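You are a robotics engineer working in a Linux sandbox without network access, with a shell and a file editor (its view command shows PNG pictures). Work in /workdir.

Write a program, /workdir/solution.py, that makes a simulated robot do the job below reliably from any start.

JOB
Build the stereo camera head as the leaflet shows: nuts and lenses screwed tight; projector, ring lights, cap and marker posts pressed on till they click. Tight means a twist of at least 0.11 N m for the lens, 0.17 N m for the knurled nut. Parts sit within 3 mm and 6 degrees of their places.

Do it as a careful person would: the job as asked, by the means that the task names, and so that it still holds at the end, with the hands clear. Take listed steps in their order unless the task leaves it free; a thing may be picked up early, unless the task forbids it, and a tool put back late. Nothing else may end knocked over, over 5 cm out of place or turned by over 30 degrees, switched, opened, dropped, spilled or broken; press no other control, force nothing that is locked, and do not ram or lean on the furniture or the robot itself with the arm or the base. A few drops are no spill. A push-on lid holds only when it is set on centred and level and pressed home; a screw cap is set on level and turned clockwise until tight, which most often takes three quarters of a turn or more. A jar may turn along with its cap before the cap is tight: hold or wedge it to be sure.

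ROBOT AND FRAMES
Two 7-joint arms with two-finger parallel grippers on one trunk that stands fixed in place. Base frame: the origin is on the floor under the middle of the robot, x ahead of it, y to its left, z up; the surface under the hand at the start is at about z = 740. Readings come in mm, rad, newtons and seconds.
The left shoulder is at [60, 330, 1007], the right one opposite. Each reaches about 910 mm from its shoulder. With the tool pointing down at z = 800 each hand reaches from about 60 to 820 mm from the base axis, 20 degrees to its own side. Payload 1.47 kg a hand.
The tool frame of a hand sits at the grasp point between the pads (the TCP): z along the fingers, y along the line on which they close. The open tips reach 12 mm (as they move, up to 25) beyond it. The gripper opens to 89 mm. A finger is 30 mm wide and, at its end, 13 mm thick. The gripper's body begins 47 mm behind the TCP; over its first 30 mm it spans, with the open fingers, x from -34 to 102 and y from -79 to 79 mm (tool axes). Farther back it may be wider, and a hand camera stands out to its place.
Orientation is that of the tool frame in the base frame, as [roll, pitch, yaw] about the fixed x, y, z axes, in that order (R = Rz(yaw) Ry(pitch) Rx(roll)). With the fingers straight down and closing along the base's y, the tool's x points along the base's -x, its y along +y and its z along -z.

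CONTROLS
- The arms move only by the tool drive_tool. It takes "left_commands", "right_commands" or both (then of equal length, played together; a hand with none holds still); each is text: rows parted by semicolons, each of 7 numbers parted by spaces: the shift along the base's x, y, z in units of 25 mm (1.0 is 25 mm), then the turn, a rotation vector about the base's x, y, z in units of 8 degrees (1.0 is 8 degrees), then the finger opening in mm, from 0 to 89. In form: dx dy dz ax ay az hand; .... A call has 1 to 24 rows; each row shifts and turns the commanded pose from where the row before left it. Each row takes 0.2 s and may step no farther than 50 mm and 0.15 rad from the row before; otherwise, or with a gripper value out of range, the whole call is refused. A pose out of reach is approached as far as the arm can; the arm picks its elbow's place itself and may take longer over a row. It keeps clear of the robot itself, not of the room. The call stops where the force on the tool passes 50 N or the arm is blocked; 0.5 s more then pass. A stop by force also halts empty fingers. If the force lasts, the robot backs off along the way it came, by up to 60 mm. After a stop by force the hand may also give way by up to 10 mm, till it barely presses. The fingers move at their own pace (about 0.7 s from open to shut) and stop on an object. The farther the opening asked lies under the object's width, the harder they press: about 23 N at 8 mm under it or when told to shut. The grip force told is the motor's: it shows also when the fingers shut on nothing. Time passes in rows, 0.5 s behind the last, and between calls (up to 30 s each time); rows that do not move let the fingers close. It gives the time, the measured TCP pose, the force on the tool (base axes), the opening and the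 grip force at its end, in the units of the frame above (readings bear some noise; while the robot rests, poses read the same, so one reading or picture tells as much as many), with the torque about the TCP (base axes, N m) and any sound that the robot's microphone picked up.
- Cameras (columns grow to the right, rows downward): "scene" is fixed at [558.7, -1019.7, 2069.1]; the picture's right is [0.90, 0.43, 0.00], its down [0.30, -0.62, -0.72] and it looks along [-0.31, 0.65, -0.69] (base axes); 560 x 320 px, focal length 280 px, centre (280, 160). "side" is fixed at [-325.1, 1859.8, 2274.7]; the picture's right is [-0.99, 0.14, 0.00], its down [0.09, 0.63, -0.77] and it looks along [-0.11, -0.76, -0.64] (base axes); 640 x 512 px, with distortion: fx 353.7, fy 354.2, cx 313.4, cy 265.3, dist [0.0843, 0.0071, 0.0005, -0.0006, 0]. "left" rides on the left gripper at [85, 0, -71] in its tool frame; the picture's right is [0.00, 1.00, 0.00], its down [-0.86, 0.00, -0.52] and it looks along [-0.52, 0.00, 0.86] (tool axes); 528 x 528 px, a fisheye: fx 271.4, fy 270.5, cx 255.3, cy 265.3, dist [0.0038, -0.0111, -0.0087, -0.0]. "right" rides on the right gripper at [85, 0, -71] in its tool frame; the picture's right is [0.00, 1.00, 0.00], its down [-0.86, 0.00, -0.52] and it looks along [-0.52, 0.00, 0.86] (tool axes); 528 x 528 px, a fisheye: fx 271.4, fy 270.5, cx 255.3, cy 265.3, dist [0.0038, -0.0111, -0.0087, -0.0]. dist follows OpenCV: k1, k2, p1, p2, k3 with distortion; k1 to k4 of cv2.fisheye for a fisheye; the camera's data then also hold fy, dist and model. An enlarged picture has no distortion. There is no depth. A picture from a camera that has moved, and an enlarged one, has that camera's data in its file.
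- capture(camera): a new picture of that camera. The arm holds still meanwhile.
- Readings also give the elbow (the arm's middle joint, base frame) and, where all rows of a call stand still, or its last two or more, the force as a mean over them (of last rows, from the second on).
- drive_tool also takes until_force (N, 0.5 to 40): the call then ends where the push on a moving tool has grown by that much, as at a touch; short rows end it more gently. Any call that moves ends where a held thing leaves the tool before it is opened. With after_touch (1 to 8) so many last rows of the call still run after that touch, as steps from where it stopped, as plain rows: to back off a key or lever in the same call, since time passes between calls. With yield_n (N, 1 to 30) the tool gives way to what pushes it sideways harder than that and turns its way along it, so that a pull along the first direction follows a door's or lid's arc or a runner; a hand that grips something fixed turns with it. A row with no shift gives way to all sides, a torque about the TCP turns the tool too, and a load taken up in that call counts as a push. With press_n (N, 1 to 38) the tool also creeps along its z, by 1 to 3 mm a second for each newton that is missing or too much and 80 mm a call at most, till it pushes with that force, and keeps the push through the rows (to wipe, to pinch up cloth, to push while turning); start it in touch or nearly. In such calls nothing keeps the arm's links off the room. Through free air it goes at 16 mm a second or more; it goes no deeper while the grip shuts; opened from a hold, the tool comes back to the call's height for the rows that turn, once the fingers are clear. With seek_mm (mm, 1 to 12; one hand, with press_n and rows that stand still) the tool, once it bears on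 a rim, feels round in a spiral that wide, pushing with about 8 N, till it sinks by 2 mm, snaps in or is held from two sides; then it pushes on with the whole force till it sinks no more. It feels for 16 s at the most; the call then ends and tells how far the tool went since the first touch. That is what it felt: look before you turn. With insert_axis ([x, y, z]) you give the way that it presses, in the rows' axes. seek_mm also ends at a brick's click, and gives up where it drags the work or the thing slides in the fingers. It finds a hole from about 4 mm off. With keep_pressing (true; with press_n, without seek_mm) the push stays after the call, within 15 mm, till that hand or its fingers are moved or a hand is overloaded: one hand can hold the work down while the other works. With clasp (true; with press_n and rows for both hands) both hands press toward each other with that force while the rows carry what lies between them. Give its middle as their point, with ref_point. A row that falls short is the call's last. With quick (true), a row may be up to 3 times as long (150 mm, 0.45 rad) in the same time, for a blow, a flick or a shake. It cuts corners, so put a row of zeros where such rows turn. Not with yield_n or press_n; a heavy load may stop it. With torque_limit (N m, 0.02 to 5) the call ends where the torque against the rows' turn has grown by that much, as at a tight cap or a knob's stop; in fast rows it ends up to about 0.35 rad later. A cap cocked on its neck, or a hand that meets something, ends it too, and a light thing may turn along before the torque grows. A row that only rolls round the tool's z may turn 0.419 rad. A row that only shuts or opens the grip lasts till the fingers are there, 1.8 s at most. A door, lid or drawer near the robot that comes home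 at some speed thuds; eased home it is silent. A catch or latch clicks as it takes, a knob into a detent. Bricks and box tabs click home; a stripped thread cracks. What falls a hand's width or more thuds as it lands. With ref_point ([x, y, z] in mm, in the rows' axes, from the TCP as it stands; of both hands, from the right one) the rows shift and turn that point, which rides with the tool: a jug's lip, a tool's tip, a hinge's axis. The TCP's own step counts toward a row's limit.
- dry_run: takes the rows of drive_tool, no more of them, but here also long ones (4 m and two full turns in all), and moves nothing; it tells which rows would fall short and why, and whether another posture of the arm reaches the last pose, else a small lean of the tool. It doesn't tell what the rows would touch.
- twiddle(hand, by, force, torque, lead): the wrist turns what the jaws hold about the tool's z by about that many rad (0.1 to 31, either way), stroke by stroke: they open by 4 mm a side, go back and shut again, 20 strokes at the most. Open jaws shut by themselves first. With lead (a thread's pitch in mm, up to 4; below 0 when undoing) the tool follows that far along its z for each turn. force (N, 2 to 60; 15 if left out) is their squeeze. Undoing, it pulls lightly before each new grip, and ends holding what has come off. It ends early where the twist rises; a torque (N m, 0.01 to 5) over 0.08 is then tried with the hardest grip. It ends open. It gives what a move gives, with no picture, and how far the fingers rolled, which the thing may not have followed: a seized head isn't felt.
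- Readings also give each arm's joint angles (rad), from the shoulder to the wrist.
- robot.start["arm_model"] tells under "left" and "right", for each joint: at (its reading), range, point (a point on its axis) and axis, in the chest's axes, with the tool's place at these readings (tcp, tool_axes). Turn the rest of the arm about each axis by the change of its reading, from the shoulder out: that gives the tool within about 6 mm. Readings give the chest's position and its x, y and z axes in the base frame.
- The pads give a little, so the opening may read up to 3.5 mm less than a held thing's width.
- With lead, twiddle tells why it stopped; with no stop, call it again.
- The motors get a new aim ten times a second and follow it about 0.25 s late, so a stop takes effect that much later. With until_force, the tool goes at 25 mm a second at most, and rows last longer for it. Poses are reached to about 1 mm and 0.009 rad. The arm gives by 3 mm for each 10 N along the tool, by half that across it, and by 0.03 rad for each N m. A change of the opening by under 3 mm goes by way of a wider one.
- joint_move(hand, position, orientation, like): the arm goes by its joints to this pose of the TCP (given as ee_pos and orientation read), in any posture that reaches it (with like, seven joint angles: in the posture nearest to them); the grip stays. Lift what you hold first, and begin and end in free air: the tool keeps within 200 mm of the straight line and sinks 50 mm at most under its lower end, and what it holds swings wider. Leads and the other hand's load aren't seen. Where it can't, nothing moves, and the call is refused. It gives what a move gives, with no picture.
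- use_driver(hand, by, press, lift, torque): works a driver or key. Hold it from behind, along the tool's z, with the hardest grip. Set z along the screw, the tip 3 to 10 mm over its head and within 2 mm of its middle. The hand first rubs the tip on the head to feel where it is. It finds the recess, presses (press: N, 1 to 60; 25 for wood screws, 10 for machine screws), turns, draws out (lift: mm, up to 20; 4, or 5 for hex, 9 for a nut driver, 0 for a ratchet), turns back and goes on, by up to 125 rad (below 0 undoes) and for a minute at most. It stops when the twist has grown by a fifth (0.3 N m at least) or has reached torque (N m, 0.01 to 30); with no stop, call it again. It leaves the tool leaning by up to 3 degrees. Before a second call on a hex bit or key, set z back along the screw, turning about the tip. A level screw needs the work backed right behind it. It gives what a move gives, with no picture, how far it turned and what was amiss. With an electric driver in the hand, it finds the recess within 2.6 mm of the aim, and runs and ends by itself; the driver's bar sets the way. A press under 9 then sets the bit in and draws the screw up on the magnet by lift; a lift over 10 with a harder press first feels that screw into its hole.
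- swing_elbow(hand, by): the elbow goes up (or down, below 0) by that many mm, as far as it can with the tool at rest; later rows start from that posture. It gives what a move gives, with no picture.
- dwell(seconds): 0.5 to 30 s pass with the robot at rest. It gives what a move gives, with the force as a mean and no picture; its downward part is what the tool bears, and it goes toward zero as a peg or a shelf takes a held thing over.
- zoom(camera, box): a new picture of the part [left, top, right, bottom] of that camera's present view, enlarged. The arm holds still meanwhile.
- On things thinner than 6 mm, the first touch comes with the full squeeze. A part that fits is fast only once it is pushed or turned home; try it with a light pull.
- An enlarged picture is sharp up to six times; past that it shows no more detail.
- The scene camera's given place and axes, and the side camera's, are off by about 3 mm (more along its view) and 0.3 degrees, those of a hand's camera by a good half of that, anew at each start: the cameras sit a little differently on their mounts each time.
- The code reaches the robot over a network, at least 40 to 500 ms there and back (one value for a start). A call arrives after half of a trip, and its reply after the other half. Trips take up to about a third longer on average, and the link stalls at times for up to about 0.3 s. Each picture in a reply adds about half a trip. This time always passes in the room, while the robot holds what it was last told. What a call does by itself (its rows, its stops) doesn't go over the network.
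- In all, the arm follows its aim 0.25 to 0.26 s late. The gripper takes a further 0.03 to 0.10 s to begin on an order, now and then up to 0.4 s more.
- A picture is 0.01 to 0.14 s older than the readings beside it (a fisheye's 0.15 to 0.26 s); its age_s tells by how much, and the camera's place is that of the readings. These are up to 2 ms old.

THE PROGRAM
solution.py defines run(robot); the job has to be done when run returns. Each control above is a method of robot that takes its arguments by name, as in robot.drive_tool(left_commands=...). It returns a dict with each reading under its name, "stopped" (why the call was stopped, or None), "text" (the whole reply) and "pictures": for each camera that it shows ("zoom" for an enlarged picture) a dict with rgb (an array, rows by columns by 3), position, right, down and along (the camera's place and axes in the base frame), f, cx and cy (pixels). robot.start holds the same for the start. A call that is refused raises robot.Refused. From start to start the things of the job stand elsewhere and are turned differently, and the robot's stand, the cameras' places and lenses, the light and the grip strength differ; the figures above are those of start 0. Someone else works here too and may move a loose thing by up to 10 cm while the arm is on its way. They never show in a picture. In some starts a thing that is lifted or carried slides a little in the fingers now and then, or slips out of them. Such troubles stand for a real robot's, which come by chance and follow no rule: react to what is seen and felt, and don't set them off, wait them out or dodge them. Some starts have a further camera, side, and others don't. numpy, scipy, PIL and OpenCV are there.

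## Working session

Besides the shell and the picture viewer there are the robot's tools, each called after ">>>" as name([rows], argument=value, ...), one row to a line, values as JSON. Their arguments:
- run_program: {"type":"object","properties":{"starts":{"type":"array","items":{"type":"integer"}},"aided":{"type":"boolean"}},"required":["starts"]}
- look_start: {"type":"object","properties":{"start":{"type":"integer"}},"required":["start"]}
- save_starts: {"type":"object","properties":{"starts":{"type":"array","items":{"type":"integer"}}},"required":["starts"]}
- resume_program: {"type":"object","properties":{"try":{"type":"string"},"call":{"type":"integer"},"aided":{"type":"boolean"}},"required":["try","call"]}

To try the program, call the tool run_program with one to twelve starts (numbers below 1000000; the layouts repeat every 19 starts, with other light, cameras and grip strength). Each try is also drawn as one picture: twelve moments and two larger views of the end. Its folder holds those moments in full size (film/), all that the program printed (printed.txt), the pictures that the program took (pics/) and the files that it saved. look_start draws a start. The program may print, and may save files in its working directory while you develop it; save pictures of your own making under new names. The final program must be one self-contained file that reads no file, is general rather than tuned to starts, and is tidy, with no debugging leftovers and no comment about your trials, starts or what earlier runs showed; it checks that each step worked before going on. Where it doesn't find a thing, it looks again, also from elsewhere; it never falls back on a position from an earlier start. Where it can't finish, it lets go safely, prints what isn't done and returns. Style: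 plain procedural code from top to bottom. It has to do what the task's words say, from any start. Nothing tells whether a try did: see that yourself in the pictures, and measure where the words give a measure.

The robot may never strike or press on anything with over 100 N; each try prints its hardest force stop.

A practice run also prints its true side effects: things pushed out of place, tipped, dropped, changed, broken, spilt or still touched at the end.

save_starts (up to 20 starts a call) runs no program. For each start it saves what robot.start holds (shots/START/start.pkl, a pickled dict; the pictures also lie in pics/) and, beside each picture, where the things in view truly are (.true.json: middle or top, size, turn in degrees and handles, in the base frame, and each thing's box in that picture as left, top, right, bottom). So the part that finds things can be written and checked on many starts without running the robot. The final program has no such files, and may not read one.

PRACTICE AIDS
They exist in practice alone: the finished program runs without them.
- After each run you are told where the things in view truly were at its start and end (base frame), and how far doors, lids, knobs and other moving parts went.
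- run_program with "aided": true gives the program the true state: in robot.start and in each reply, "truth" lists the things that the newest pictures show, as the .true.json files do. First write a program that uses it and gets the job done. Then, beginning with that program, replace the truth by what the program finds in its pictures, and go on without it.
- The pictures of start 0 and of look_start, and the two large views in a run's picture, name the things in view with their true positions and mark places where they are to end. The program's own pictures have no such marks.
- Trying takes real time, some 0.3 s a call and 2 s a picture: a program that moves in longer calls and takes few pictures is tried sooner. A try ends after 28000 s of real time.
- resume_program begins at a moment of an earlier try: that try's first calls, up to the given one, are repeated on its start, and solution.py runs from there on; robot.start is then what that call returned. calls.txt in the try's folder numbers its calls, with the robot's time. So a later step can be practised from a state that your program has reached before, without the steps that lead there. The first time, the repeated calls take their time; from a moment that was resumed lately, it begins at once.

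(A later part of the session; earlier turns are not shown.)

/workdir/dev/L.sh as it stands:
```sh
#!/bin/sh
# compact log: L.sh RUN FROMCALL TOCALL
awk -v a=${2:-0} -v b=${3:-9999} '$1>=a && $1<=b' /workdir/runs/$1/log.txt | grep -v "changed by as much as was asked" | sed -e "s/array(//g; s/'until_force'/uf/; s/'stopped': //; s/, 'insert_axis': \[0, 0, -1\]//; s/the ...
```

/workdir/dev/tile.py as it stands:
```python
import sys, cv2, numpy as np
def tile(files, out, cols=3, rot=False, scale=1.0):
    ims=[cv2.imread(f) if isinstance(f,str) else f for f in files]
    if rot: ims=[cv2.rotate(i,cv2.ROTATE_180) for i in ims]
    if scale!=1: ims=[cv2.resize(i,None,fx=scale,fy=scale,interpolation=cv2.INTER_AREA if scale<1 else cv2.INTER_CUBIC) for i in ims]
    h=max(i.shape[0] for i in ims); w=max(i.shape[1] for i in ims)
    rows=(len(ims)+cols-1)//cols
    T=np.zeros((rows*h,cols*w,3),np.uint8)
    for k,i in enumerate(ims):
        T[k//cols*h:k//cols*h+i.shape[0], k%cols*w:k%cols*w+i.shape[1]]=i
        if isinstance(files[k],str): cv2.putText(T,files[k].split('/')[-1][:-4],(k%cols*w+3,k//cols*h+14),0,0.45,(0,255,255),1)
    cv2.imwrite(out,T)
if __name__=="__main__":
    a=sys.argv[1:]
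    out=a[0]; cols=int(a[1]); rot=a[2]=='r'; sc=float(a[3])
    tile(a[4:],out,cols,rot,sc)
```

```bash
cd /workdir; sed -n 520,845p src/b_head.py; cat dev/diag.py; cat dev/off.py; cat dev/rep.py
```

```text
def free_spots(thing):
    """Upright poses on the table near the body where there is room for a part and a hand."""
    heights = height_map(thing, KINDS[thing.name].size[0] + 32)
    spots = [pose(apply(state.body, (x, y, 0))) for x in range(-140, 141, 20) for y in range(-260, 261, 20)]
    spots = [spot for spot in spots if height_at(heights, spot[:3, 3]) < state.table + 1]
    return sorted(spots, key=lambda spot: abs(spot[1, 3]) + 0.5 * spot[0, 3])[:40:5]


# ------------------------------------------------------------------ handling parts

def take(plan):
    """Goes to a part, watching that it stays in place, and grips it."""
    hand, thing, grip = plan.hand, plan.thing, plan.grip
    planned = thing.pose
    top = apply(thing.pose, part_points(thing.name))[:, 2].max()
    over = top + 5 - apply(thing.pose @ grip.pose, hand_points(plan.opening))[:, 2].min()
    make_way_for(hand)
    travel(hand, raised(thing.pose @ grip.pose, over + 25), plan.opening)
    for height in (over, 3):
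        measure_thing(hand, thing)
        if apart(planned, thing.pose) > 8:
            raise Trouble(f"the {thing.name} has moved")
        if drive(hand, raised(thing.pose @ grip.pose, height), stride=4, until_force=5):
            raise Trouble(f"the fingers met something on their way to the {thing.name}")
    drive(hand, thing.pose @ grip.pose, stride=2, until_force=5)
    set_fingers(hand, 0)
    if not -4.5 < gap_of(hand) - grip.width < 2.5:
        raise Trouble(f"the fingers did not get the {thing.name}")
    miss = apply(np.linalg.inv(tool_pose(hand)), (thing.pose @ grip.pose)[:3, 3])
    state.hands[hand].load = Record(thing=thing, hold=pose(miss * (1, 0, 1)) @ np.linalg.inv(grip.pose))


def tool_for(hand, place):
    """The tool pose that brings the held part to this place."""
    return place @ np.linalg.inv(state.hands[hand].load.hold)


def held_pose(hand):
    return tool_pose(hand) @ state.hands[hand].load.hold


def measure_load(hand, view):
    """Measures how the part sits in the fingers, where it may have slid down and tilted."""
    load = state.hands[hand].load
    spec = KINDS[load.thing.name]
    starts = [raised(held_pose(hand), -sunk) for sunk in (0, 2.5, 5, 7.5, 10)]
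    for leeway in (leeway_of(0.15, 1.5, 4, 3, 4, 3), leeway_of(4, 1.5, 4, 5, 8, 3)):
        place, score = best_fit(spec.shape, starts, view, leeway, 3.0, enough=0.75,
                                axes=turn("z", yaw_of(tool_pose(hand))), pivot=UP * spec.hold[0])
        if score > 0.55:
            load.hold = np.linalg.inv(tool_pose(hand)) @ place
            return
    raise Trouble(f"the {load.thing.name} hangs askew in the fingers")


def let_go(hand, opening):
    arm = state.hands[hand]
    if arm.load:
        arm.load.thing.pose, arm.load = held_pose(hand), None
    set_fingers(hand, opening)
    drive(hand, raised(arm.aim, 30), stride=10)


def set_down(hand, place, opening):
    """Stands the held part on the table."""
    travel(hand, raised(tool_for(hand, place), 20))
    drive(hand, raised(tool_for(hand, place), -4), stride=2, until_force=3)
    let_go(hand, opening)


def pull_plate_closer(thing):
    """Rakes the plate toward the robot with leaning fingertips if it lies too far out."""
    hand = nearer_hand(thing.pose[:3, 3])
    outward = thing.pose[:3, 0] * np.sign(thing.pose[0, 0])
    upright = pose(thing.pose[:3, 3] + UP * 50, fingers_down(0))
    heights, pull = height_map(thing, 8), 0
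    while spare_reach(hand, shifted(upright, -pull * outward)) < 45 and pull < 120:
        ahead = shifted(thing.pose, -(pull + 22) * outward)
        if room_under(part_points(thing.name), ahead, heights) < -2:
            break
        pull += 4
    if pull < 15:
        return
    attitude = fingers_down(np.degrees(np.arctan2(-outward[1], -outward[0])), 35)

    def rake(beyond):
        edge = thing.pose[:3, 3] * (1, 1, 0) + (29 + beyond) * outward + UP * (state.table + 2)
        return pose(edge - attitude @ (-15, 0, tip_reach(70)), attitude)

    make_way_for(hand)
    travel(hand, raised(rake(16), 50), 70)
    for height in (18, 0):
        measure_thing(hand, thing)
        drive(hand, raised(rake(16), height), stride=3, until_force=4)
    start = tool_pose(hand)
    drive(hand, rake(4 - pull), stride=5, until_force=12)
    thing.pose = shifted(thing.pose, -outward * max(apart(start, tool_pose(hand)) - 12, 0))
    drive(hand, shifted(state.hands[hand].aim, 5 * outward + 45 * UP), stride=10)
    measure_thing(hand, thing)


# ------------------------------------------------------------------ building

def aim_at_seat(hand, name, spot, turned):
    """Holds the part over its place and measures both in the same pictures. Gives the pose
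    in which the part will be home."""
    spec = KINDS[name]
    wide_part = spec.size[1] > 100
    hover = (-65 * wide_part, 0, spec.rim - spec.seat + 20)
    travel(hand, shifted(tool_for(hand, seat_of(name, spot) @ turned), hover))
    rim = apply(seat_of(name, spot), (0, 0, spec.rim - spec.seat))
    view = wide = look(hand, rim, 140 if wide_part else 115)
    if not wide_part:
        view = look(hand, rim + UP * (6 + spec.size[2] / 2), 22 + max(spec.size[0], spec.size[2] / 2))
    measure_load(hand, view)
    in_hand = (spec.shape, held_pose(hand))
    measure_body(screened(wide, in_hand), assembly())
    seat = seat_of(name, spot)
    if spec.base:
        form, height = spec.base
        expected = state.body @ pose((*spot, height))
        view = screened(view, in_hand, (PLATE, seat_of("face plate", (0, 0))))
        place, score = best_fit(form, [expected], view, leeway_of(0.6, 0.6, 0, 0, 0, 0), 1.5)
        if score > 0.4:
            seat = shifted(seat, (place - expected)[:3, 3] * (1, 1, 0))
    return seat @ turned


def height_over(hand, home):
    return held_pose(hand)[2, 3] - home[2, 3]


def touch_down(hand, home):
    """Brings the held part just over the mouth of its place, and lowers it a little way or till
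    it meets something. Gives its height over home then."""
    arm = state.hands[hand]
    spec = KINDS[arm.load.thing.name]
    drop = spec.rim - spec.seat
    over = raised(tool_for(hand, home), drop + 3.5)
    path = [raised(arm.aim, max(over[2, 3] - arm.aim[2, 3], 0)), over]
    for _ in range(3):
        if drive(hand, *path, stride=5, until_force=6) or apart(held_pose(hand), home) < 0.8:
            break
        path = [over]
    if apart(held_pose(hand), home) > 4:
        raise Trouble("the hand does not get over the place")
    drive(hand, raised(over, -10.5), stride=1.5, until_force=3)
    return height_over(hand, home)


def enter(hand, home):
    """Sets the held part into the mouth of its place, feeling for it if it lands on the rim. A part
    with a thread sinks in so little that the rim's height is felt first, to tell the two apart."""
    spec = KINDS[state.hands[hand].load.thing.name]
    drop = spec.rim - spec.seat
    inside = drop - 4
    if spec.pitch:
        beside = shifted(home, 4.5 * tool_pose(hand)[:3, 1])
        inside = np.clip(touch_down(hand, beside) - 0.8, drop - 2, drop)
    if any(touch_down(hand, home) < inside for _ in range(3 if spec.pitch else 1)):
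        return True
    drive(hand, pause=2, press_n=6, seek_mm=3, insert_axis=[0, 0, -1])
    return height_over(hand, home) < inside


def push_home(hand, home):
    """Pushes the held part straight down, harder step by step, till it is home and has clicked, if it
    is one that clicks. One that bears the hardest push there has clicked unheard. Tells whether it is home."""
    arm = state.hands[hand]
    spec = KINDS[arm.load.thing.name]
    for force in (6, 10, 14, 20, 27):
        if height_over(hand, home) < 1.5 and (state.clicked or not spec.clicks):
            return True
        if height_over(hand, home) > 9:
            drive(hand, raised(arm.aim, 6 - height_over(hand, home)), stride=3, until_force=force)
        drive(hand, raised(arm.aim, -max(height_over(hand, home), 0) - force / 3), stride=1.5, until_force=force)
    return state.clicked or abs(height_over(hand, home)) < 2


def roll(hand, clockwise, sink, opening):
    """Rows that turn the tool about the upright, in rad, and the pose in which they end."""
    aim = state.hands[hand].aim
    count = int(abs(clockwise) / 0.41) + 1
    rows = [row(np.divide(sink, count), -UP * clockwise / count, opening)] * count
    return rows, pose(aim[:3, 3] + sink, turn("z", -np.degrees(clockwise)) @ aim[:3, :3])


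def screw_tight(hand, home, opening):
    """Runs the gripped part down its thread in long strokes and tightens it. Tells whether
    the twist that was asked for came up."""
    arm = state.hands[hand]
    spec = KINDS[arm.load.thing.name]
    axis, lowest = arm.aim[:3, 3].copy(), tool_for(hand, home)[2, 3]
    load, arm.load = arm.load, None
    for _ in range(10):
        wound = SIDE[hand] * joints_of(hand)[6]
        axis[2] = max(axis[2] - spec.pitch * (wound + 2.9) / (2 * np.pi), lowest)
        rows, goal = roll(hand, wound + 2.9, axis - arm.aim[:3, 3], 0)
        if play(hand, rows, goal, torque_limit=0.55 * spec.torque):
            break
        wound = SIDE[hand] * joints_of(hand)[6]
        rows, goal = roll(hand, wound - 2.9, axis - arm.aim[:3, 3], opening)
        still = (0, 0, 0), (0, 0, 0)
        play(hand, [row(*still, opening), *rows, row(*still, 0)], goal)
        if abs(gap_of(hand) - 2 * spec.size[0]) > 4.5:
            raise Trouble(f"the {load.thing.name} left its thread")
    for _ in range(3):
        reply = call("twiddle", hand=hand, by=4, lead=spec.pitch, torque=spec.torque)
        arm.aim, arm.opening, arm.landings = tool_pose(hand), gap_of(hand), 1
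        if reply["stopped"]:
            break
    load.thing.pose = pose((*arm.aim[:2, 3], home[2, 3]))
    return "rose to the torque" in str(reply["stopped"])


def fetch(name, spot):
    """Grips a loose part so that it can be set on its place, moving it to a better spot first if needed."""
    seat = seat_of(name, spot)
    for _ in range(3):
        things = on_seat(name, spot) or sorted(known(name), key=lambda thing: -spot[1] * thing.pose[1, 3])
        if name == "face plate":
            pull_plate_closer(things[0])
        plan = plan_move(things, [seat])
        if plan:
            take(plan)
            return plan
        spots = free_spots(things[0])
        plan = spots and plan_move(things, spots)
        if not plan:
            break
        take(plan)
        set_down(plan.hand, plan.target, plan.release)
    raise Trouble(f"there is no way to grip the {name}")


def put_on(name, spot):
    """Brings a part to its place and starts it there; one without a thread is pushed home at once."""
    plan = fetch(name, spot)
    hand, turned = plan.hand, np.linalg.inv(seat_of(name, spot)) @ plan.target
    state.clicked = False
    for _ in range(4):
        home = aim_at_seat(hand, name, spot, turned)
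        if enter(hand, home):
            plan.thing.fast = not KINDS[name].pitch and push_home(hand, home)
            state.body = shifted(state.body, (held_pose(hand) - home)[:3, 3] * (1, 1, 0))
            let_go(hand, plan.release)
            return plan.thing
    raise Trouble(f"the {name} does not go into its place")


def fasten(thing, spot):
    """Grips a part that has been started on its place, and screws or pushes it home."""
    spec, home = KINDS[thing.name], seat_of(thing.name, spot)
    plan = plan_move([thing], [home], straight=bool(spec.pitch))
    if not plan:
        raise Trouble(f"there is no way to grip the {thing.name}")
    take(plan)
    if spec.pitch:
        thing.fast = screw_tight(plan.hand, home, plan.grip.width + 9)
    else:
        thing.fast = push_home(plan.hand, home)
    let_go(plan.hand, plan.opening)


def back_off():
    """Puts back whatever the hands hold and lifts them clear."""
    for hand, arm in state.hands.items():
        if arm.load:
            opening = gap_of(hand) + 12
            try:
                set_down(hand, arm.load.thing.pose, opening)
            except Trouble:
                arm.load = None
                drive(hand, raised(arm.aim, -100), stride=3, until_force=3)
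                let_go(hand, opening)
        elif arm.opening < gap_of(hand) - 3:
            let_go(hand, gap_of(hand) + 12)


def install(name, spot):
    """One step of the leaflet, tried again after each trouble. Tells whether it is done."""
    spec, last_seen = KINDS[name], None
    for attempt in range(8):
        state.doubt = 12.0 * max(attempt - 1, 0)
        try:
            if attempt or not known(name):
                take_stock(name, spot, last_seen)
            thing = (on_seat(name, spot) or [put_on(name, spot)])[0]
            for _ in range(4):
                view = look(state.worker, middle_of(spec, seat_of(name, spot)), max(90, spec.size[1]))
                height = inspect(view, thing, spot)
                if height is None or height > spec.rim - spec.seat + 1:
                    thing = put_on(name, spot)
                elif not thing.fast or height > 2:
                    fasten(thing, spot)
                else:
                    state.things = [other for other in state.things if other is not thing]
                    state.built.append((name, spot))
                    return True
            raise Trouble(f"the {name} does not get home")
        except Trouble as trouble:
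            print(f"Trying again: {trouble}.")
            last_seen = tool_pose(state.worker)[:3, 3]
            back_off()
    return False


def begin(robot):
    state.robot, state.reading = robot, dict(robot.start)
    state.body, state.built, state.things, state.fixtures = None, [], [], []
    for hand in SIDE:
        lens = robot.start["pictures"].get(hand) or robot.capture(camera=hand)["pictures"][hand]
        state.hands[hand] = Record(aim=tool_pose(hand), landings=1, opening=89, load=None, parked=False, lens=lens,
                                   mount=np.linalg.inv(tool_pose(hand)) @ camera_pose(lens), camera_error=np.eye(4))


def run(robot):
    begin(robot)
    for name, spot in STEPS:
        if not install(name, spot):
            print("Not done:", ", ".join(step[0] for step in STEPS[len(state.built):]))
            break
    else:
        print("The stereo camera head is built.")
    for hand in SIDE:
        park(hand)


# ---- development only: logging against the truth
import pickle, time, traceback
LOG, REPLIES, TRUTH = [], [], {}
_N = {"stereo head body": "body", "dot projector": "projector", "diffuser cap": "cap", "knurled nut": "nut"}
np.set_printoptions(precision=1, suppress=True, linewidth=200)
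def log(*a):
    LOG.append(f"{len(REPLIES):4d} {state.reading.get('clock', 0):5.0f} " + " ".join(str(x) for x in a))
    with open("log.txt", "a") as f: f.write(LOG[-1] + "\n")
def true_of(name, point):
    c = [t for t in state.reading.get("truth") or [] if _N.get(t["name"], t["name"]) == name]
    if not c: return "-"
    t = min(c, key=lambda t: np.linalg.norm(np.subtract(t["centre"], point)))
    return f"true-est {np.subtract(t['centre'], point)} yaw {t['yaw']} tilt {t['tilt']}"
def wrap(name, after=None, before=None):
    inner = globals()[name]
    def outer(*a, **k):
        b = before(*a, **k) if before else None
        r = inner(*a, **k)
        if after: after(r, b, *a, **k)
        return r
    globals()[name] = outer
def _call(r, b, control, **k):
    pics = {c: {x: y for x, y in p.items() if x != "rgb"} for c, p in r.get("pictures", {}).items()}
    REPLIES.append((control, k, dict(r, pictures=pics)))
    extra = {x: str(v)[:70] for x, v in r.items() if v is not None and not x.startswith(("stopped in", "left_", "right_", "chest", "text", "pictures", "clock", "truth", "left joints", "right joints"))}
    if "stopped" in extra: extra["stopped"] = str(r["stopped"]).split("): ")[-1].split(";")[0][:60]
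    h = "left" if "left_commands" in k or k.get("hand") == "left" else "right"
    if extra and control != "zoom": log("   ", control[:5], {x: v for x, v in k.items() if "commands" not in x and x != "hand"}, extra, r[h + "_ee_pos"], "F", r[h + "_contact_force"], "gap", r[h + "_finger_gap"])
wrap("call", _call)
SCORE = [0]
def _bf(r, b, *a, **k): SCORE[0] = round(float(r[1]), 2)
wrap("best_fit", _bf)
def _lk(r, b, *a, **k): SCORE[0] = round(float(r), 2)
wrap("likeness", _lk)
wrap("install", None, lambda name, spot: STEP.__setitem__(0, name) or log("==", name, spot))
wrap("take_stock", lambda r, b, *a: log("stock", [(t.name[:4], t.pose[:2, 3].round().astype(int).tolist(), round(tilt(t.pose))) for t in state.things] if len(state.built) else len(state.things), "body", state.body[:3, 3], round(heading(state.body), 1)))
wrap("calibrate", lambda r, b, *a: log("cameras", [twist_to(np.eye(4), h.camera_error) * [1, 1, 1, 57.3, 57.3, 57.3] for h in state.hands.values()]))
wrap("plan_move", lambda r, b, *a, **k: log("plan", r and (r.hand, round(r.cost), r.grip.family, "at", r.thing.pose[:3, 3], "yaw", round(yaw_of(r.thing.pose @ r.grip.pose)), "->", round(yaw_of(r.target @ r.grip.pose)), r.opening, r.release)))
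wrap("measure_thing", lambda r, b, hand, t: log("  thing", SCORE[0], "moved", t.pose[:3, 3] - b[:3, 3], true_of(t.name, middle_of(KINDS[t.name], t.pose))), lambda hand, t: t.pose)
wrap("measure_body", lambda r, b, v, f: log("  body", SCORE[0], "moved", state.body[:3, 3] - b[:3, 3], round(heading(state.body), 2), true_of("body", state.body[:3, 3] + UP * 27)), lambda v, f: state.body)
def _ml(r, b, hand, v):
    l = state.hands[hand].load; d = tool_pose(hand) @ b
    log("  load", SCORE[0], "slid", held_pose(hand)[:3, 3] - d[:3, 3], np.degrees(turn_between(d, held_pose(hand))), true_of(l.thing.name, middle_of(KINDS[l.thing.name], held_pose(hand))))
wrap("measure_load", _ml, lambda hand, v: state.hands[hand].load.hold)
wrap("aim_at_seat", lambda r, b, hand, name, spot, turned: log("  seat", SCORE[0], "shift", (r - seat_of(name, spot))[:2, 3]))
HOME = [None]
def _rel(hand): return held_pose(hand)[:3, 3] - HOME[0][:3, 3]
def _drive(r, b, hand, *p, **k):
    if HOME[0] is not None and state.hands[hand].load: log("     rel", _rel(hand), round(tilt(held_pose(hand)), 1), "stop" if r else "", {x: v for x, v in k.items() if x in ("until_force", "press_n")})
wrap("drive", _drive)
def _home(hand, home): HOME[0] = home
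def _done(tag):
    def f(r, b, *a): HOME[0] = None; log("  " + tag, r)
    return f
wrap("enter", _done("entered"), _home)
wrap("push_home", _done("pushed"), _home)
wrap("park", lambda r, b, hand: b[0] or abs(b[1]) < 1.5 and abs(joints_of(hand)[0]) < 0.8 or log("  parked", hand, "J1", b[1], "->", joints_of(hand)[:3]), lambda hand: (state.hands[hand].parked, joints_of(hand)[0]))
wrap("look_on_seat", lambda r, b, *a: log("  on seat?", r))
wrap("look_round", lambda r, b, name, p: log("  looked round", p, [(t.pose[:3, 3], round(tilt(t.pose))) for t in known(name)]))
STEP = [None]
def _bo():
    HOME[0] = None
    log("!! back off", traceback.format_exc().strip().split("\n")[-1][19:], "score", SCORE[0], [(t["centre"], t["tilt"]) for t in state.reading.get("truth") or [] if _N.get(t["name"], t["name"]) == STEP[0]])
wrap("back_off", None, _bo)
wrap("screw_tight", lambda r, b, *a: log("  tight", r, "calls", len(REPLIES) - b), lambda *a: len(REPLIES))
wrap("inspect", lambda r, b, v, t, spot: log("  inspect", SCORE[0], "height", r and round(r, 1), "off", (t.pose - seat_of(t.name, spot))[:2, 3], true_of(t.name, middle_of(KINDS[t.name], t.pose))))
wrap("pull_plate_closer", lambda r, b, t: log("  raked", t.pose[:3, 3] - b[:3, 3], round(heading(t.pose) - heading(b), 1)), lambda t: t.pose)
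_run = run
def run(robot):
    t0 = time.process_time()
    try:
        _run(robot)
        T = [t for c in ("scene",) for t in robot.capture(camera=c).get("truth") or []]
        log("truth", [(t["name"][:9], t["centre"], t["yaw"], t["tilt"]) for t in T])
    finally:
        log("end", "built", len(state.built), "cpu", round(time.process_time() - t0))
        pickle.dump((dict(robot.start, pictures={c: {x: y for x, y in p.items() if x != "rgb"} for c, p in robot.start["pictures"].items()}), REPLIES), open("replies.pkl", "wb"))
import sys,pickle,time,glob; sys.path.insert(0,'/workdir/dev')
exec(open('/workdir/src/a_head.py').read()+open('/workdir/src/b_head.py').read())
from tile import tile
NAME={"stereo head body":"body","dot projector":"projector","diffuser cap":"cap","knurled nut":"nut"}
def nm(t): return NAME.get(t['name'],t['name'])
def reset():
    for h in SIDE: state.hands[h]=Record(camera_error=np.eye(4))
    state.table=740.
def tool(s): return pose(s['pose'][0],Rotation.from_euler('xyz',s['pose'][1]).as_matrix())
def mk(s): return make_view(s['hand'],s['pic'],[(shape(boxes=hand_boxes(s['gap'])[:6]),tool(s))])
def data(r): return pickle.load(open(r+'/data.pkl','rb'))
def truths(D):
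    T={}
    for t in D['start']['truth']+[t for s in D['shots'][:8] for t in s['truth']]:
        if nm(t) in KINDS: T[(nm(t),tuple(t['centre']))]=t
    return list(T.values())
def tpose(t):
    n=nm(t); return pose((t['centre'][0],t['centre'][1],748 if n=='marker post' else 740),turn('z',t['yaw']+90))
def draw(view,items,k=1):
    im=cv2.resize(np.clip(view.image[:,:,::-1],0,255).astype(np.uint8),None,fx=k,fy=k)
    for form,place in items:
        p,a,m,c=edge_misfits(view,form,place,0.7)
        for u,w in zip(project(view,p),c): cv2.circle(im,tuple(np.round(((u+.5)*k-.5)*16).astype(int)),20,(0,255,0) if w>.5 else (0,0,255),-1,cv2.LINE_AA,4)
    return im
RUNS=[f'/workdir/runs/019_start{n}' for n in (4,6,7,8,9,10,11,12,15)]
def calibrated(r):
    D=data(r); V=[mk(s) for s in D['shots']]; T=truths(D); reset()
    tb=tpose([t for t in T if nm(t)=='body'][0])
    b=fit_cameras([V[i] for i in list(range(8))+[8,9,10,12,13,14]],shifted(tb,(1,-1,0)))
    return D,V,T,b,tb
np.set_printoptions(precision=2,suppress=True,linewidth=200)
exec(open('/workdir/dev/off.py').read())
import json,os
def replay(run):
    """-> start, list of (call number, control, args, reply with rgb for zooms)"""
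    d=f'/workdir/runs/{run}'
    start,R=pickle.load(open(d+'/replies.pkl','rb'))
    files=sorted(glob.glob(d+'/pics/*_zoom.png'),key=lambda f:int(os.path.basename(f).split('_')[0])); k=0; out=[]; last=dict(start)
    for n,(c,a,r) in enumerate(R,1):
        r={**{x:y for x,y in last.items() if x.startswith(('left_','right_'))},**r}; last=r
        if c=='zoom':
            r['file']=files[k]; k+=1
        out.append((n,c,a,r))
    return start,out
def toolof(r,h): return pose(r[h+'_ee_pos'],Rotation.from_euler('xyz',r[h+'_orientation']).as_matrix())
def viewof(a,r):
    h=a['camera']; p=dict(r['pictures']['zoom']); p['rgb']=cv2.imread(r['file'])[:,:,::-1]
    return make_view(h,p,[(shape(boxes=hand_boxes(r[h+'_finger_gap'])[:6]),toolof(r,h))])
def truth(r,name): return [t for t in r.get('truth') or [] if nm(t)==name]
```

```bash
cd /workdir; dev/L.sh 023_start122 0 400 200 | head -150
```

```text
 0 0 == projector (0, 0)
 14 49 swing {'by': 200} {'right hand out of reach, approached as far as the arm can': 'row 1'} [381.1, -350.0, 999.0] F [-0.4, 1.4, 0.9] gap 88.9
 23 71 swing {'by': 200} {'left hand out of reach, approached as far as the arm can': 'row 1'} [380.6, 349.1, 999.0] F [0.2, 0.4, -0.4] gap 88.7
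 29 84 cameras [[ 0.2, 0.4, 0.1, -0.1, 0.1, -0. ]), [-0.3, 2.5, -2. , -0.1, -0. , 0.1])]
 29 84 stock 14 body [545.2 39.6 740. ] 0.1
 29 84 plan ('left', 3, (0, 0, 0, 1), 'at', [441., 312., 740.]), 'yaw', 128, '->', -180, 42, 42)
 32 120 swing {'by': 200} {'right hand out of reach, approached as far as the arm can': 'row 1'} [378.9, -350.4, 1002.1] F [0.0, 0.3, 0.2] gap 88.9
 34 122 thing 0.73 moved [-0.6 -0.1 -0. ] E [ 0.6 0.2 -0. ] yaw -143.0 tilt 0
 36 126 thing 0.74 moved [-0.3 0.3 -0. ] E [ 0.9 -0.1 0. ] yaw -143.0 tilt 0
 44 138 load 0.64 slid [ 0.1 -0.9 1. ] [-0.3 -0.3 0.2] E [ 0.1 1. -1.2] yaw -90.0 tilt 0
 44 138 body 0.75 moved [-0.8 -0.6 0. ] 0.04 E [0.6 1. 0. ] yaw -90.0 tilt 0
 44 138 seat 0.75 shift [0. 0.]
 45 141 rel [ 0.3 -0. 17.6] 0.3 {uf: 6}
 46 144 rel [ 0. -0. 6.4] 0.2 {uf: 3}
 46 144 entered True
 47 146 rel [0. 0.2 1.2] 0.1 stop {uf: 6}
 47 146 pushed True
 50 150 body 0.71 moved [-0.2 -0. 0. ] 0.01 E [0.9 0.7 0. ] yaw -90.0 tilt 0
 50 150 inspect 0.74 height 0.7 off [-0. 0.2] E [ 0.9 0.5 -0.7] yaw -90.0 tilt 0
 50 150 == camera module (0, -64)
 50 150 plan ('right', 3, (0, 0, 0, 1), 'at', [ 394.8, -228.1, 740. ]), 'yaw', -144, '->', -90, 52, 52)
 54 159 thing 0.8 moved [-2.3 -1. 0. ] E [ 0.5 1.1 -0. ] yaw -54.0 tilt 0
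 56 163 thing 0.8 moved [-0.2 0.1 0. ] E [ 0.7 0.9 -0. ] yaw -54.0 tilt 0
 64 175 load 0.77 slid [0.6 0. 0.6] [-0.2 -0.1 0.6] E [-0.3 1.3 -0.8] yaw 0.0 tilt 0
 64 175 body 0.81 moved [1.3 0.6 0. ] 0.12 E [-0.4 0.2 0. ] yaw -90.0 tilt 0
 64 175 seat 0.81 shift [0. 0.]
 65 179 rel [ 0.2 0.3 16.9] 0.1 {uf: 6}
 66 181 rel [ 0.9 -0. 13.5] 0.1 stop {uf: 3}
 67 184 drive {'press_n': 6, 'seek_mm': 3} {'it sank and bears again, or is held from two sides', 'went': '[-0.4, -0.1, -12.7]'} [545.4, -24.4, 790.6] F [-0.3, -0.6, 0.5] gap 36.0
 67 184 rel [ 0.4 -0.4 0.7] 0.3 stop {'press_n': 6}
 67 184 entered True
 67 184 pushed True
 70 188 body 0.69 moved [-0.3 0.4 0. ] 0.13 E [-0.6 0.1 0. ] yaw -90.0 tilt 0
 70 188 inspect 0.87 height 0.4 off [0.3 0.1] E [-1. 1.1 -0.4] yaw 0.0 tilt 0
 70 188 == camera module (0, 64)
 70 188 plan ('left', 1, (0, 0, 0, 1), 'at', [409.6, 231.4, 740. ]), 'yaw', 86, '->', 90, 52, 52)
 74 196 thing 0.87 moved [-0.8 0.2 0. ] E [ 0.3 0.4 -0. ] yaw 85.0 tilt 0
 76 199 thing 0.85 moved [0. 0.1 0. ] E [ 0.2 0.3 -0. ] yaw 85.0 tilt 0
 84 210 load 0.79 slid [-0.2 -0. -0.3] [ 0.2 -0.1 0.2] E [ 0.5 -0.5 -0.4] yaw 90.0 tilt 1
 84 210 body 0.81 moved [-0.6 -0.1 0. ] 0.06 E [0.1 0.2 0. ] yaw -90.0 tilt 0
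 84 210 seat 0.81 shift [ 0. -0.]
 85 214 rel [ 0.4 -0.1 16.9] 0.0 {uf: 6}
 86 216 rel [-0. 0.4 6.6] 0.0 {uf: 3}
 86 216 entered True
 87 218 rel [-0.2 0.5 -0.2] 0.2 {uf: 6}
 87 218 pushed True
 90 222 body 0.71 moved [ 0.2 -0.4 0. ] 0.11 E [0.1 0.1 0. ] yaw -90.0 tilt 0
 90 222 inspect 0.84 height -0.1 off [-0.1 -0. ] E [0.3 0.2 0.1] yaw 90.0 tilt 0
 90 222 == face plate (0, 0)
 95 234 thing 0.75 moved [-1.9 -0.5 0. ] E [ 0.5 0.2 -0. ] yaw -96.0 tilt 0
 97 238 thing 0.65 moved [-0.4 0.2 0. ] E [ 0.8 0. -0. ] yaw -96.0 tilt 0
 101 245 thing 0.81 moved [-0.2 0.1 0. ] E [0.4 0.3 0. ] yaw -96.0 tilt 0
 101 245 raked [-26.8 2.4 -0. ] 0.2
 101 245 plan ('right', 22, (270, 0, 0, 1), 'at', [711.6, -98.3, 740. ]), 'yaw', 84, '->', -90, 74, 74)
 105 254 thing 0.68 moved [0.2 1.2 0. ] E [ 0.1 -0.9 0. ] yaw -96.0 tilt 0
 107 257 thing 0.74 moved [ 0. -0.4 0. ] E [ 0.1 -0.5 0. ] yaw -96.0 tilt 0
 115 273 load 0.87 slid [0.4 0.3 0.9] [ 0.1 -0.2 0. ] E [-0.1 0.7 -0.6] yaw 90.0 tilt 0
 115 273 body 0.81 moved [ 0.9 -0. 0. ] 0.14 E [-0.8 0.2 0. ] yaw -90.0 tilt 0
 115 273 seat 0.81 shift [ 0. -0.]
 116 278 rel [ 0.6 -0.6 22.4] 0.2 {uf: 6}
 117 279 rel [ 0.2 -0.6 22.9] 0.2 {uf: 6}
 118 281 rel [-0.1 -0.5 17.1] 0.2 stop {uf: 3}
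 119 299 drive {'press_n': 6, 'seek_mm': 3} {'went': '[-1.9, -2.6, -0.3]'} [544.1, 37.4, 815.5] F [-1.9, 1.5, 4.2] gap 58.0
 119 299 rel [-1.2 -2.3 16.2] 1.0 {'press_n': 6}
 119 299 entered False
 122 302 load 0.87 slid [ 0.2 0.2 -0.2] [-0.9 -0.1 -0. ] E [-0.4 0.3 -0.8] yaw 90.0 tilt 1
 122 302 body 0.81 moved [-1.5 -1.8 0. ] 0.38 E [-1.3 -0.1 0. ] yaw -90.0 tilt 0
 122 302 seat 0.81 shift [ 0. -0.]
 123 306 rel [ 1.2 -0.9 22.5] 0.3 {uf: 6}
 124 307 rel [ 1.1 -1.1 22.5] 0.3 {uf: 6}
 125 309 rel [ 0.7 -0.9 22.4] 0.3 {uf: 6}
 126 311 rel [ 0.5 -0.3 16.4] 0.3 stop {uf: 3}
 127 328 drive {'press_n': 6, 'seek_mm': 3} {'went': '[-5.5, -3.1, -0.4]'} [539.0, 34.6, 815.2] F [1.6, 0.3, 5.6] gap 58.0
 127 328 rel [-4.5 -3. 15.8] 1.3 {'press_n': 6}
 127 328 entered True
 128 330 rel [-4.5 -3.1 15.8] 1.3 stop {uf: 6}
 129 332 rel [-4.7 -3.2 15.8] 1.0 stop {uf: 6}
 130 334 rel [-4.7 -3.1 15.8] 1.1 stop {uf: 10}
 131 336 rel [-4.7 -3. 15.8] 1.1 stop {uf: 10}
 132 338 rel [-4.7 -3.1 15.8] 1.0 stop {uf: 14}
 133 340 rel [-4.7 -3.2 15.8] 1.1 stop {uf: 14}
 134 342 rel [-4.4 -3. 15.7] 1.3 {uf: 20}
 135 346 rel [-3.3 -1.7 3. ] 1.5 stop {uf: 20}
 136 348 rel [-2.8 -1.3 2.9] 1.6 {uf: 27}
 136 348 pushed False
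 139 352 !! back off the body is not where it was score 0.4 [([541.0, 36.0, 796.0], 10)]
 155 397 on seat? False
 161 411 looked round [540.6 36.3 820.4] []
 177 464 on seat? False
 183 478 looked round [540.6 36.3 820.4] []
 187 507 swing {'by': 200} {'left hand out of reach, approached as far as the arm can': 'row 1'} [381.2, 348.2, 998.3] F [-0.3, -0.2, -0.1] gap 88.7
 187 507 parked left J1 2.798 -> [2.616, 0.579, -2.756]
 196 522 swing {'by': 200} {'left hand out of reach, approached as far as the arm can': 'row 1'} [379.5, 350.7, 1000.8] F [0.5, -0.6, 0.3] gap 88.7
 196 522 parked left J1 2.62 -> [2.717, 0.565, -2.847]
 206 554 swing {'by': 200} {'left hand out of reach, approached as far as the arm can': 'row 1'} [380.0, 349.2, 999.0] F [-0.6, -0.5, 1.3] gap 88.7
 206 554 parked left J1 2.841 -> [0.445, -0.592, -0.414]
 208 558 on seat? False
 214 572 looked round [540.6 36.3 820.4] []
 214 572 !! back off the face plate is nowhere to be seen score 0.23 [([541.0, 36.0, 796.0], 10)]
 230 631 on seat? False
 236 645 looked round [521.4 3.2 945.8] []
 240 670 swing {'by': 200} {'left hand out of reach, approached as far as the arm can': 'row 1'} [379.4, 349.9, 998.0] F [-0.5, 0.5, -0.8] gap 88.7
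 240 670 parked left J1 2.672 -> [2.805, 0.552, -2.911]
 249 686 swing {'by': 200} {'left hand out of reach, approached as far as the arm can': 'row 1'} [381.0, 349.6, 1000.4] F [0.0, -0.2, -0.3] gap 88.7
 249 686 parked left J1 2.772 -> [2.602, 0.586, -2.749]
 259 719 swing {'by': 200} {'left hand out of reach, approached as far as the arm can': 'row 1'} [379.9, 348.4, 1000.1] F [-0.1, -0.9, -0.6] gap 88.7
 259 719 parked left J1 2.854 -> [0.367, -0.572, -0.347]
 261 722 on seat? False
 267 736 looked round [521.4 3.2 945.8] []
 283 790 on seat? False
 289 804 looked round [521.4 3.2 945.8] []
 289 804 !! back off the face plate is nowhere to be seen score 0.22 [([541.0, 36.0, 796.0], 10)]
 293 831 swing {'by': 200} {'left hand out of reach, approached as far as the arm can': 'row 1'} [379.1, 349.2, 998.7] F [-0.4, 0.3, -0.3] gap 88.7
 293 831 parked left J1 2.733 -> [2.628, 0.583, -2.766]
 302 847 swing {'by': 200} {'left hand out of reach, approached as far as the arm can': 'row 1'} [380.8, 351.0, 999.9] F [0.0, 0.4, -0.5] gap 88.7
 302 847 parked left J1 2.658 -> [2.704, 0.562, -2.833]
 310 878 swing {'by': 200} {'right hand out of reach, approached as far as the arm can': 'row 1'} [380.5, -349.5, 1000.2] F [0.2, 0.1, -0.2] gap 89.0
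 313 886 swing {'by': 200} {'left hand out of reach, approached as far as the arm can': 'row 1'} [380.4, 351.2, 999.8] F [-0.1, 0.5, -0.3] gap 88.7
 313 886 parked left J1 2.85 -> [0.37, -0.572, -0.36]
 315 890 on seat? False
 322 908 looked round [500.8 -26.8 944.4] []
 338 966 on seat? False
 345 984 looked round [500.8 -26.8 944.4] []
 360 1037 swing {'by': 200} {'right hand out of reach, approached as far as the arm can': 'row 1'} [379.3, -350.0, 1001.6] F [0.7, -0.8, -0.1] gap 89.0
 360 1037 parked right J1 2.435 -> [0.138, -0.55, -0.166]
 362 1041 on seat? False
 364 1048 swing {'by': 200} {'left hand out of reach, approached as far as the arm can': 'row 1'} [382.1, 350.5, 999.3] F [-0.3, -0.3, -0.7] gap 88.7
 370 1060 looked round [500.8 -26.8 944.4] []
 370 1060 !! back off the face plate is nowhere to be seen score 0.22 [([541.0, 36.0, 796.0], 10)]
 386 1123 on seat? False
 392 1137 looked round [480. 2.4 944.5] []
```

```bash
cd /workdir; dev/L.sh 023_start131 0 400 200 | head -120
```

```text
 0 0 == projector (0, 0)
 22 58 swing {'by': 200} {'left hand out of reach, approached as far as the arm can': 'row 1'} [380.5, 351.0, 999.6] F [0.0, 0.2, 0.1] gap 88.9
 22 58 parked left J1 1.316 -> [2.684, 0.569, -2.817]
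 28 70 cameras [[-1.3, 0. , 0. , 0. , -0. , -0.1]), [ 1. , 0.5, 0.8, -0. , 0.1, -0. ])]
 28 70 stock 14 body [594.9 40.2 740. ] -0.1
 28 70 plan ('left', 3, (0, 0, 0, 1), 'at', [468.5, 303.8, 740. ]), 'yaw', 132, '->', 180, 42, 42)
 31 98 swing {'by': 200} {'right hand out of reach, approached as far as the arm can': 'row 1'} [380.7, -350.3, 1002.5] F [0.4, -0.1, 0.6] gap 88.8
 33 101 thing 0.77 moved [-1.4 0.5 -0. ] E [ 1.9 -1.3 0. ] yaw -138.0 tilt 0
 35 103 thing 0.78 moved [ 0.4 -0.6 0. ] E [ 1.5 -0.7 0. ] yaw -138.0 tilt 0
 42 118 swing {'by': 200} {'left hand out of reach, approached as far as the arm can': 'row 1'} [380.8, 351.0, 1000.5] F [-0.3, -0.9, -0.7] gap 26.2
 42 118 parked left J1 2.964 -> [0.243, -0.552, -0.257]
 46 123 load 0.67 slid [0.1 0.5 0.7] [-0.3 -0.3 -0.6] E [ 1.9 -0.9 -0.4] yaw -90.0 tilt 0
 46 123 body 0.77 moved [-1.7 -0. 0. ] -0.21 E [ 1.8 -0.2 0. ] yaw -90.0 tilt 0
 46 123 seat 0.77 shift [0. 0.]
 47 125 rel [ 0.4 -0.4 18.1] 0.0 {uf: 6}
 48 127 rel [0.6 0.2 7.1] 0.0 {uf: 3}
 48 127 entered True
 49 130 rel [0.1 0.5 0.9] 0.2 stop {uf: 6}
 49 130 pushed True
 52 132 body 0.68 moved [ 0.1 -0.2 0. ] -0.19 E [ 1.7 -0.4 0. ] yaw -90.0 tilt 0
 52 132 inspect 0.73 height 0.8 off [-0. 0.] E [ 1.7 -0.5 -0.8] yaw -90.0 tilt 0
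 52 132 == camera module (0, -64)
 52 132 plan ('right', 2, (0, 0, 0, 1), 'at', [ 652.7, -260.5, 740. ]), 'yaw', -113, '->', -90, 52, 52)
 56 141 thing 0.82 moved [-1.5 -0.5 0. ] E [-0.2 2. -0. ] yaw -113.0 tilt 0
 58 143 thing 0.8 moved [ 0.3 -0.4 0. ] E [-0.4 2.4 -0. ] yaw -113.0 tilt 0
 66 153 load 0.65 slid [ 0.5 -0.4 0.4] [-1. 0.7 0.6] E [-0. 1.9 -0.5] yaw -90.0 tilt 0
 66 153 body 0.73 moved [ 2.5 -0.6 0. ] -0.02 E [-0.8 0.2 0. ] yaw -90.0 tilt 0
 66 153 seat 0.73 shift [0. 0.]
 67 156 rel [-0.8 -0.2 17. ] 0.3 {uf: 6}
 68 156 rel [-0.2 -0.8 17.9] 0.3 {uf: 6}
 69 157 rel [-0.1 0.4 17.6] 0.3 {uf: 6}
 70 159 rel [-0.1 -0. 14.1] 0.3 stop {uf: 3}
 71 164 drive {'press_n': 6, 'seek_mm': 3} {'it sank and bears again, or is held from two sides', 'went': '[-0.3, -2.5, -13.1]'} [594.8, -26.9, 791.2] F [0.5, 0.3, 0.1] gap 36.1
 71 164 rel [ 0. -2.3 1.2] 0.1 stop {'press_n': 6}
 71 164 entered True
 71 164 pushed True
 74 166 body 0.64 moved [0. 2. 0.] -0.1 E [-0.8 0.5 0. ] yaw -90.0 tilt 0
 74 166 inspect 0.87 height 1.2 off [ 0.2 -0. ] E [-0.9 0.5 -1.2] yaw -90.0 tilt 0
 74 166 == camera module (0, 64)
 74 166 plan ('left', 24, (0, 14, 0, 0.65), 'at', [769. , 211.2, 740. ]), 'yaw', -173, '->', 90, 52, 52)
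 78 176 thing 0.82 moved [-2.6 -0.6 0. ] E [2.6 0.4 0. ] yaw 7.0 tilt 0
 80 178 !! back off the camera module is not where it was score 0.0 [([835.0, 169.0, 761.0], 0), ([595.0, -24.0, 769.0], 0)]
 94 195 stock [('face', [761, -13], 0), ('ring', [670, 352], 0), ('ring', [457, -107], 0), ('came', [835, 170], 0), ('lens', [661, 219], 0), ('lens', [671, -185], 0), ('mark', [461, -21], 0), ('mark',
 94 195 plan ('left', 57, (0, 22, 0, 0.3), 'at', [835.3, 169.5, 740. ]), 'yaw', -176, '->', 90, 52, 52)
 98 228 thing 0.85 moved [-2.4 -0.5 -0. ] E [ 2.1 -0.1 0. ] yaw 6.0 tilt 0
 100 230 thing 0.84 moved [-0.3 0.4 0. ] E [ 2.4 -0.5 0. ] yaw 6.0 tilt 0
 108 241 load 0.88 slid [-1. -0.2 -0.3] [-0.3 0.1 -0.3] E [ 0.2 -1.7 0.2] yaw -90.0 tilt 0
 108 241 body 0.8 moved [-0.6 0.9 -0. ] -0.14 E [ 0.9 -1.2 0. ] yaw -90.0 tilt 0
 108 241 seat 0.8 shift [-0. 0.]
 109 243 rel [-0.2 -0.5 17.7] 0.3 {uf: 6}
 110 246 rel [-0. -0.1 7.6] 0.3 {uf: 3}
 110 246 entered True
 111 248 rel [-0.1 -0.1 -0.1] 0.3 {uf: 6}
 111 248 pushed True
 114 250 body 0.81 moved [-0.2 0.1 0. ] -0.11 E [ 1.2 -1.2 0. ] yaw -90.0 tilt 0
 114 250 inspect 0.82 height -0.4 off [ 0.1 -0. ] E [ 1. -1.2 0.4] yaw -90.0 tilt 0
 114 250 == face plate (0, 0)
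 119 261 thing 0.83 moved [-0.6 -0.5 0. ] E [0.2 0.4 0. ] yaw 89.0 tilt 0
 121 264 thing 0.67 moved [-0.2 1. 0. ] E [ 0.4 -0.6 -0. ] yaw 89.0 tilt 0
 125 271 thing 0.83 moved [-1.2 -0.9 0. ] E [ 0.2 -0.1 -0. ] yaw 89.0 tilt 0
 125 271 raked [-50.6 1. 0. ] -0.0
 125 271 plan ('left', 58, (90, -22, -20, 1), 'at', [710.8, -11.9, 740. ]), 'yaw', -92, '->', 90, 74, 74)
 131 286 thing 0.67 moved [-0.2 -0.4 0. ] E [ 0.5 0.3 -0. ] yaw 89.0 tilt 0
 133 288 thing 0.59 moved [ 0. -0.2 0. ] E [ 0.4 0.4 -0. ] yaw 89.0 tilt 0
 138 296 drive {} {'left hand out of reach, approached as far as the arm can': 'row 5 (row 5: the arm is stretched; short by 3.0 mm and 0.052 rad)'} [674.5, -8.1, 869.0] F [0.3, 0.8, -1.6] gap 58.0
 139 297 !! back off the arm does not reach that far score 0.59 [([682.0, 2.0, 844.0], 0)]
 140 301 drive {} {'left hand out of reach, approached as far as the arm can': 'row 14 (row 14: joint 7 at its end (1 is at the shoulder); short by 10'} [772.6, -52.7, 868.0] F [0.4, -0.5, -1.4] gap 5
 160 352 body 0.58 moved [-1.8 1.5 0. ] -0.02 E [ 1.1 -1.9 0. ] yaw -90.0 tilt 0
 160 352 on seat? False
 162 358 swing {'by': 200} {'left hand out of reach, approached as far as the arm can': 'row 1'} [378.9, 350.3, 998.8] F [0.1, 0.1, 0.3] gap 89.1
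 168 369 looked round [674.2 -8.6 869.1] []
 179 403 swing {'by': 200} {'right hand out of reach, approached as far as the arm can': 'row 1'} [380.1, -350.2, 999.7] F [0.4, 0.4, 1.1] gap 88.9
 179 403 parked right J1 2.615 -> [0.304, -0.56, -0.304]
 187 424 body 0.61 moved [-0.4 0.9 -0. ] -0.12 E [ 1. -1.2 0. ] yaw -90.0 tilt 0
 187 424 on seat? False
 189 430 swing {'by': 200} {'left hand out of reach, approached as far as the arm can': 'row 1'} [380.5, 349.2, 999.6] F [-0.6, 1.3, 0.2] gap 89.1
 195 440 looked round [674.2 -8.6 869.1] []
 210 489 swing {'by': 200} {'right hand out of reach, approached as far as the arm can': 'row 1'} [379.3, -348.3, 1001.8] F [0.4, 0.8, 0.3] gap 88.9
 210 489 parked right J1 2.372 -> [2.653, 0.583, -2.791]
 212 492 body 0.61 moved [-2.7 1.1 0. ] -0.15 E [ 1. -0.5 0. ] yaw -90.0 tilt 0
 212 492 on seat? False
 216 505 swing {'by': 200} {'right hand out of reach, approached as far as the arm can': 'row 1'} [378.8, -350.7, 1001.1] F [-0.8, 0.5, -0.3] gap 88.9
 216 505 parked right J1 3.065 -> [0.134, -0.545, -0.164]
 222 516 looked round [674.2 -8.6 869.1] []
 222 516 !! back off the face plate is nowhere to be seen score 0.25 [([741.0, -84.0, 761.0], 37)]
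 238 573 body 0.6 moved [-1.1 0.6 -0. ] -0.09 E [ 0.7 -1. 0. ] yaw -90.0 tilt 0
 238 573 on seat? False
 244 584 looked round [623.8 3.8 943.7] []
 254 616 swing {'by': 200} {'left hand out of reach, approached as far as the arm can': 'row 1'} [380.0, 349.4, 998.9] F [-0.6, 1.0, 0.4] gap 89.1
 254 616 parked left J1 2.615 -> [0.297, -0.564, -0.297]
 262 640 swing {'by': 200} {'right hand out of reach, approached as far as the arm can': 'row 1'} [378.9, -350.0, 1000.0] F [-0.2, 0.5, 0.3] gap 88.9
 262 640 parked right J1 0.749 -> [2.766, 0.562, -2.883]
 264 643 body 0.6 moved [-1.2 0.5 0. ] -0.15 E [ 1.1 -0.9 0. ] yaw -90.0 tilt 0
 264 643 on seat? False
 270 654 looked round [623.8 3.8 943.7] []
 275 681 swing {'by': 200} {'right hand out of reach, approached as far as the arm can': 'row 1'} [380.4, -350.3, 1000.3] F [0.7, 0.2, -0.1] gap 88.9
 275 681 parked right J1 2.793 -> [2.628, 0.576, -2.772]
 284 693 swing {'by': 200} {'right hand out of reach, approached as far as the arm can': 'row 1'} [380.2, -350.5, 1000.5] F [0.4, 0.5, -0.2] gap 88.9
 284 693 parked right J1 2.623 -> [2.81, 0.555, -2.92]
 291 712 swing {'by': 200} {'right hand out of reach, approached as far as the arm can': 'row 1'} [379.8, -350.5, 999.3] F [-0.6, -0.2, 0.3] gap 88.9
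 291 712 parked right J1 2.648 -> [2.805, 0.553, -2.915]
 294 719 swing {'by': 200} {'left hand out of reach, approached as far as the arm can': 'row 1'} [379.8, 349.2, 999.9] F [0.0, -0.1, -0.4] gap 89.1
 294 719 parked left J1 2.939 -> [0.356, -0.571, -0.346]
 296 723 body 0.61 moved [-2.3 1.1 0. ] -0.08 E [ 0.9 -1.1 0. ] yaw -90.0 tilt 0
 296 723 on seat? False
 302 733 looked round [623.8 3.8 943.7] []
 302 733 !! back off the face plate is nowhere to be seen score 0.25 [([741.0, -84.0, 761.0], 37)]
 307 762 swing {'by': 200} {'right hand out of reach, approached as far as the arm can': 'row 1'} [379.8, -349.8, 1000.2] F [-0.1, -0.8, 0.3] gap 88.9
 307 762 parked right J1 2.777 -> [2.808, 0.55, -2.915]
 316 775 swing {'by': 200} {'right hand out of reach, approached as far as the arm can': 'row 1'} [380.8, -350.9, 999.6] F [0.1, -0.5, -1.4] gap 88.9
 316 775 parked right J1 2.669 -> [2.81, 0.548, -2.92]
 323 802 swing {'by': 200} {'right hand out of reach, approached as far as the arm can': 'row 1'} [380.0, -349.1, 999.4] F [0.2, 0.9, 0.3] gap 88.9
 323 802 parked right J1 2.688 -> [2.822, 0.548, -2.925]
 325 805 body 0.59 moved [-2.6 -0.5 0. ] -0.16 E [1.9 0.3 0. ] yaw -90.0 tilt 0
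 325 805 on seat? False
 327 810 swing {'by': 200} {'left hand out of reach, approached as far as the arm can': 'row 1'} [379.5, 349.9, 1000.0] F [0.3, 0.2, 0.1] gap 89.1
 327 810 parked left J1 1.197 -> [2.946, 0.538, -3.03]
 330 818 swing {'by': 200} {'right hand out of reach, approached as far as the arm can': 'row 1'} [379.5, -350.9, 999.6] F [0.3, 0.6, 0.9] gap 88.9
 330 818 parked right J1 3.014 -> [2.857, 0.55, -2.96]
 335 830 swing {'by': 200} {'right hand out of reach, approached as far as the arm can': 'row 1'} [380.1, -350.3, 998.9] F [0.1, 0.2, 0.6] gap 88.9
```

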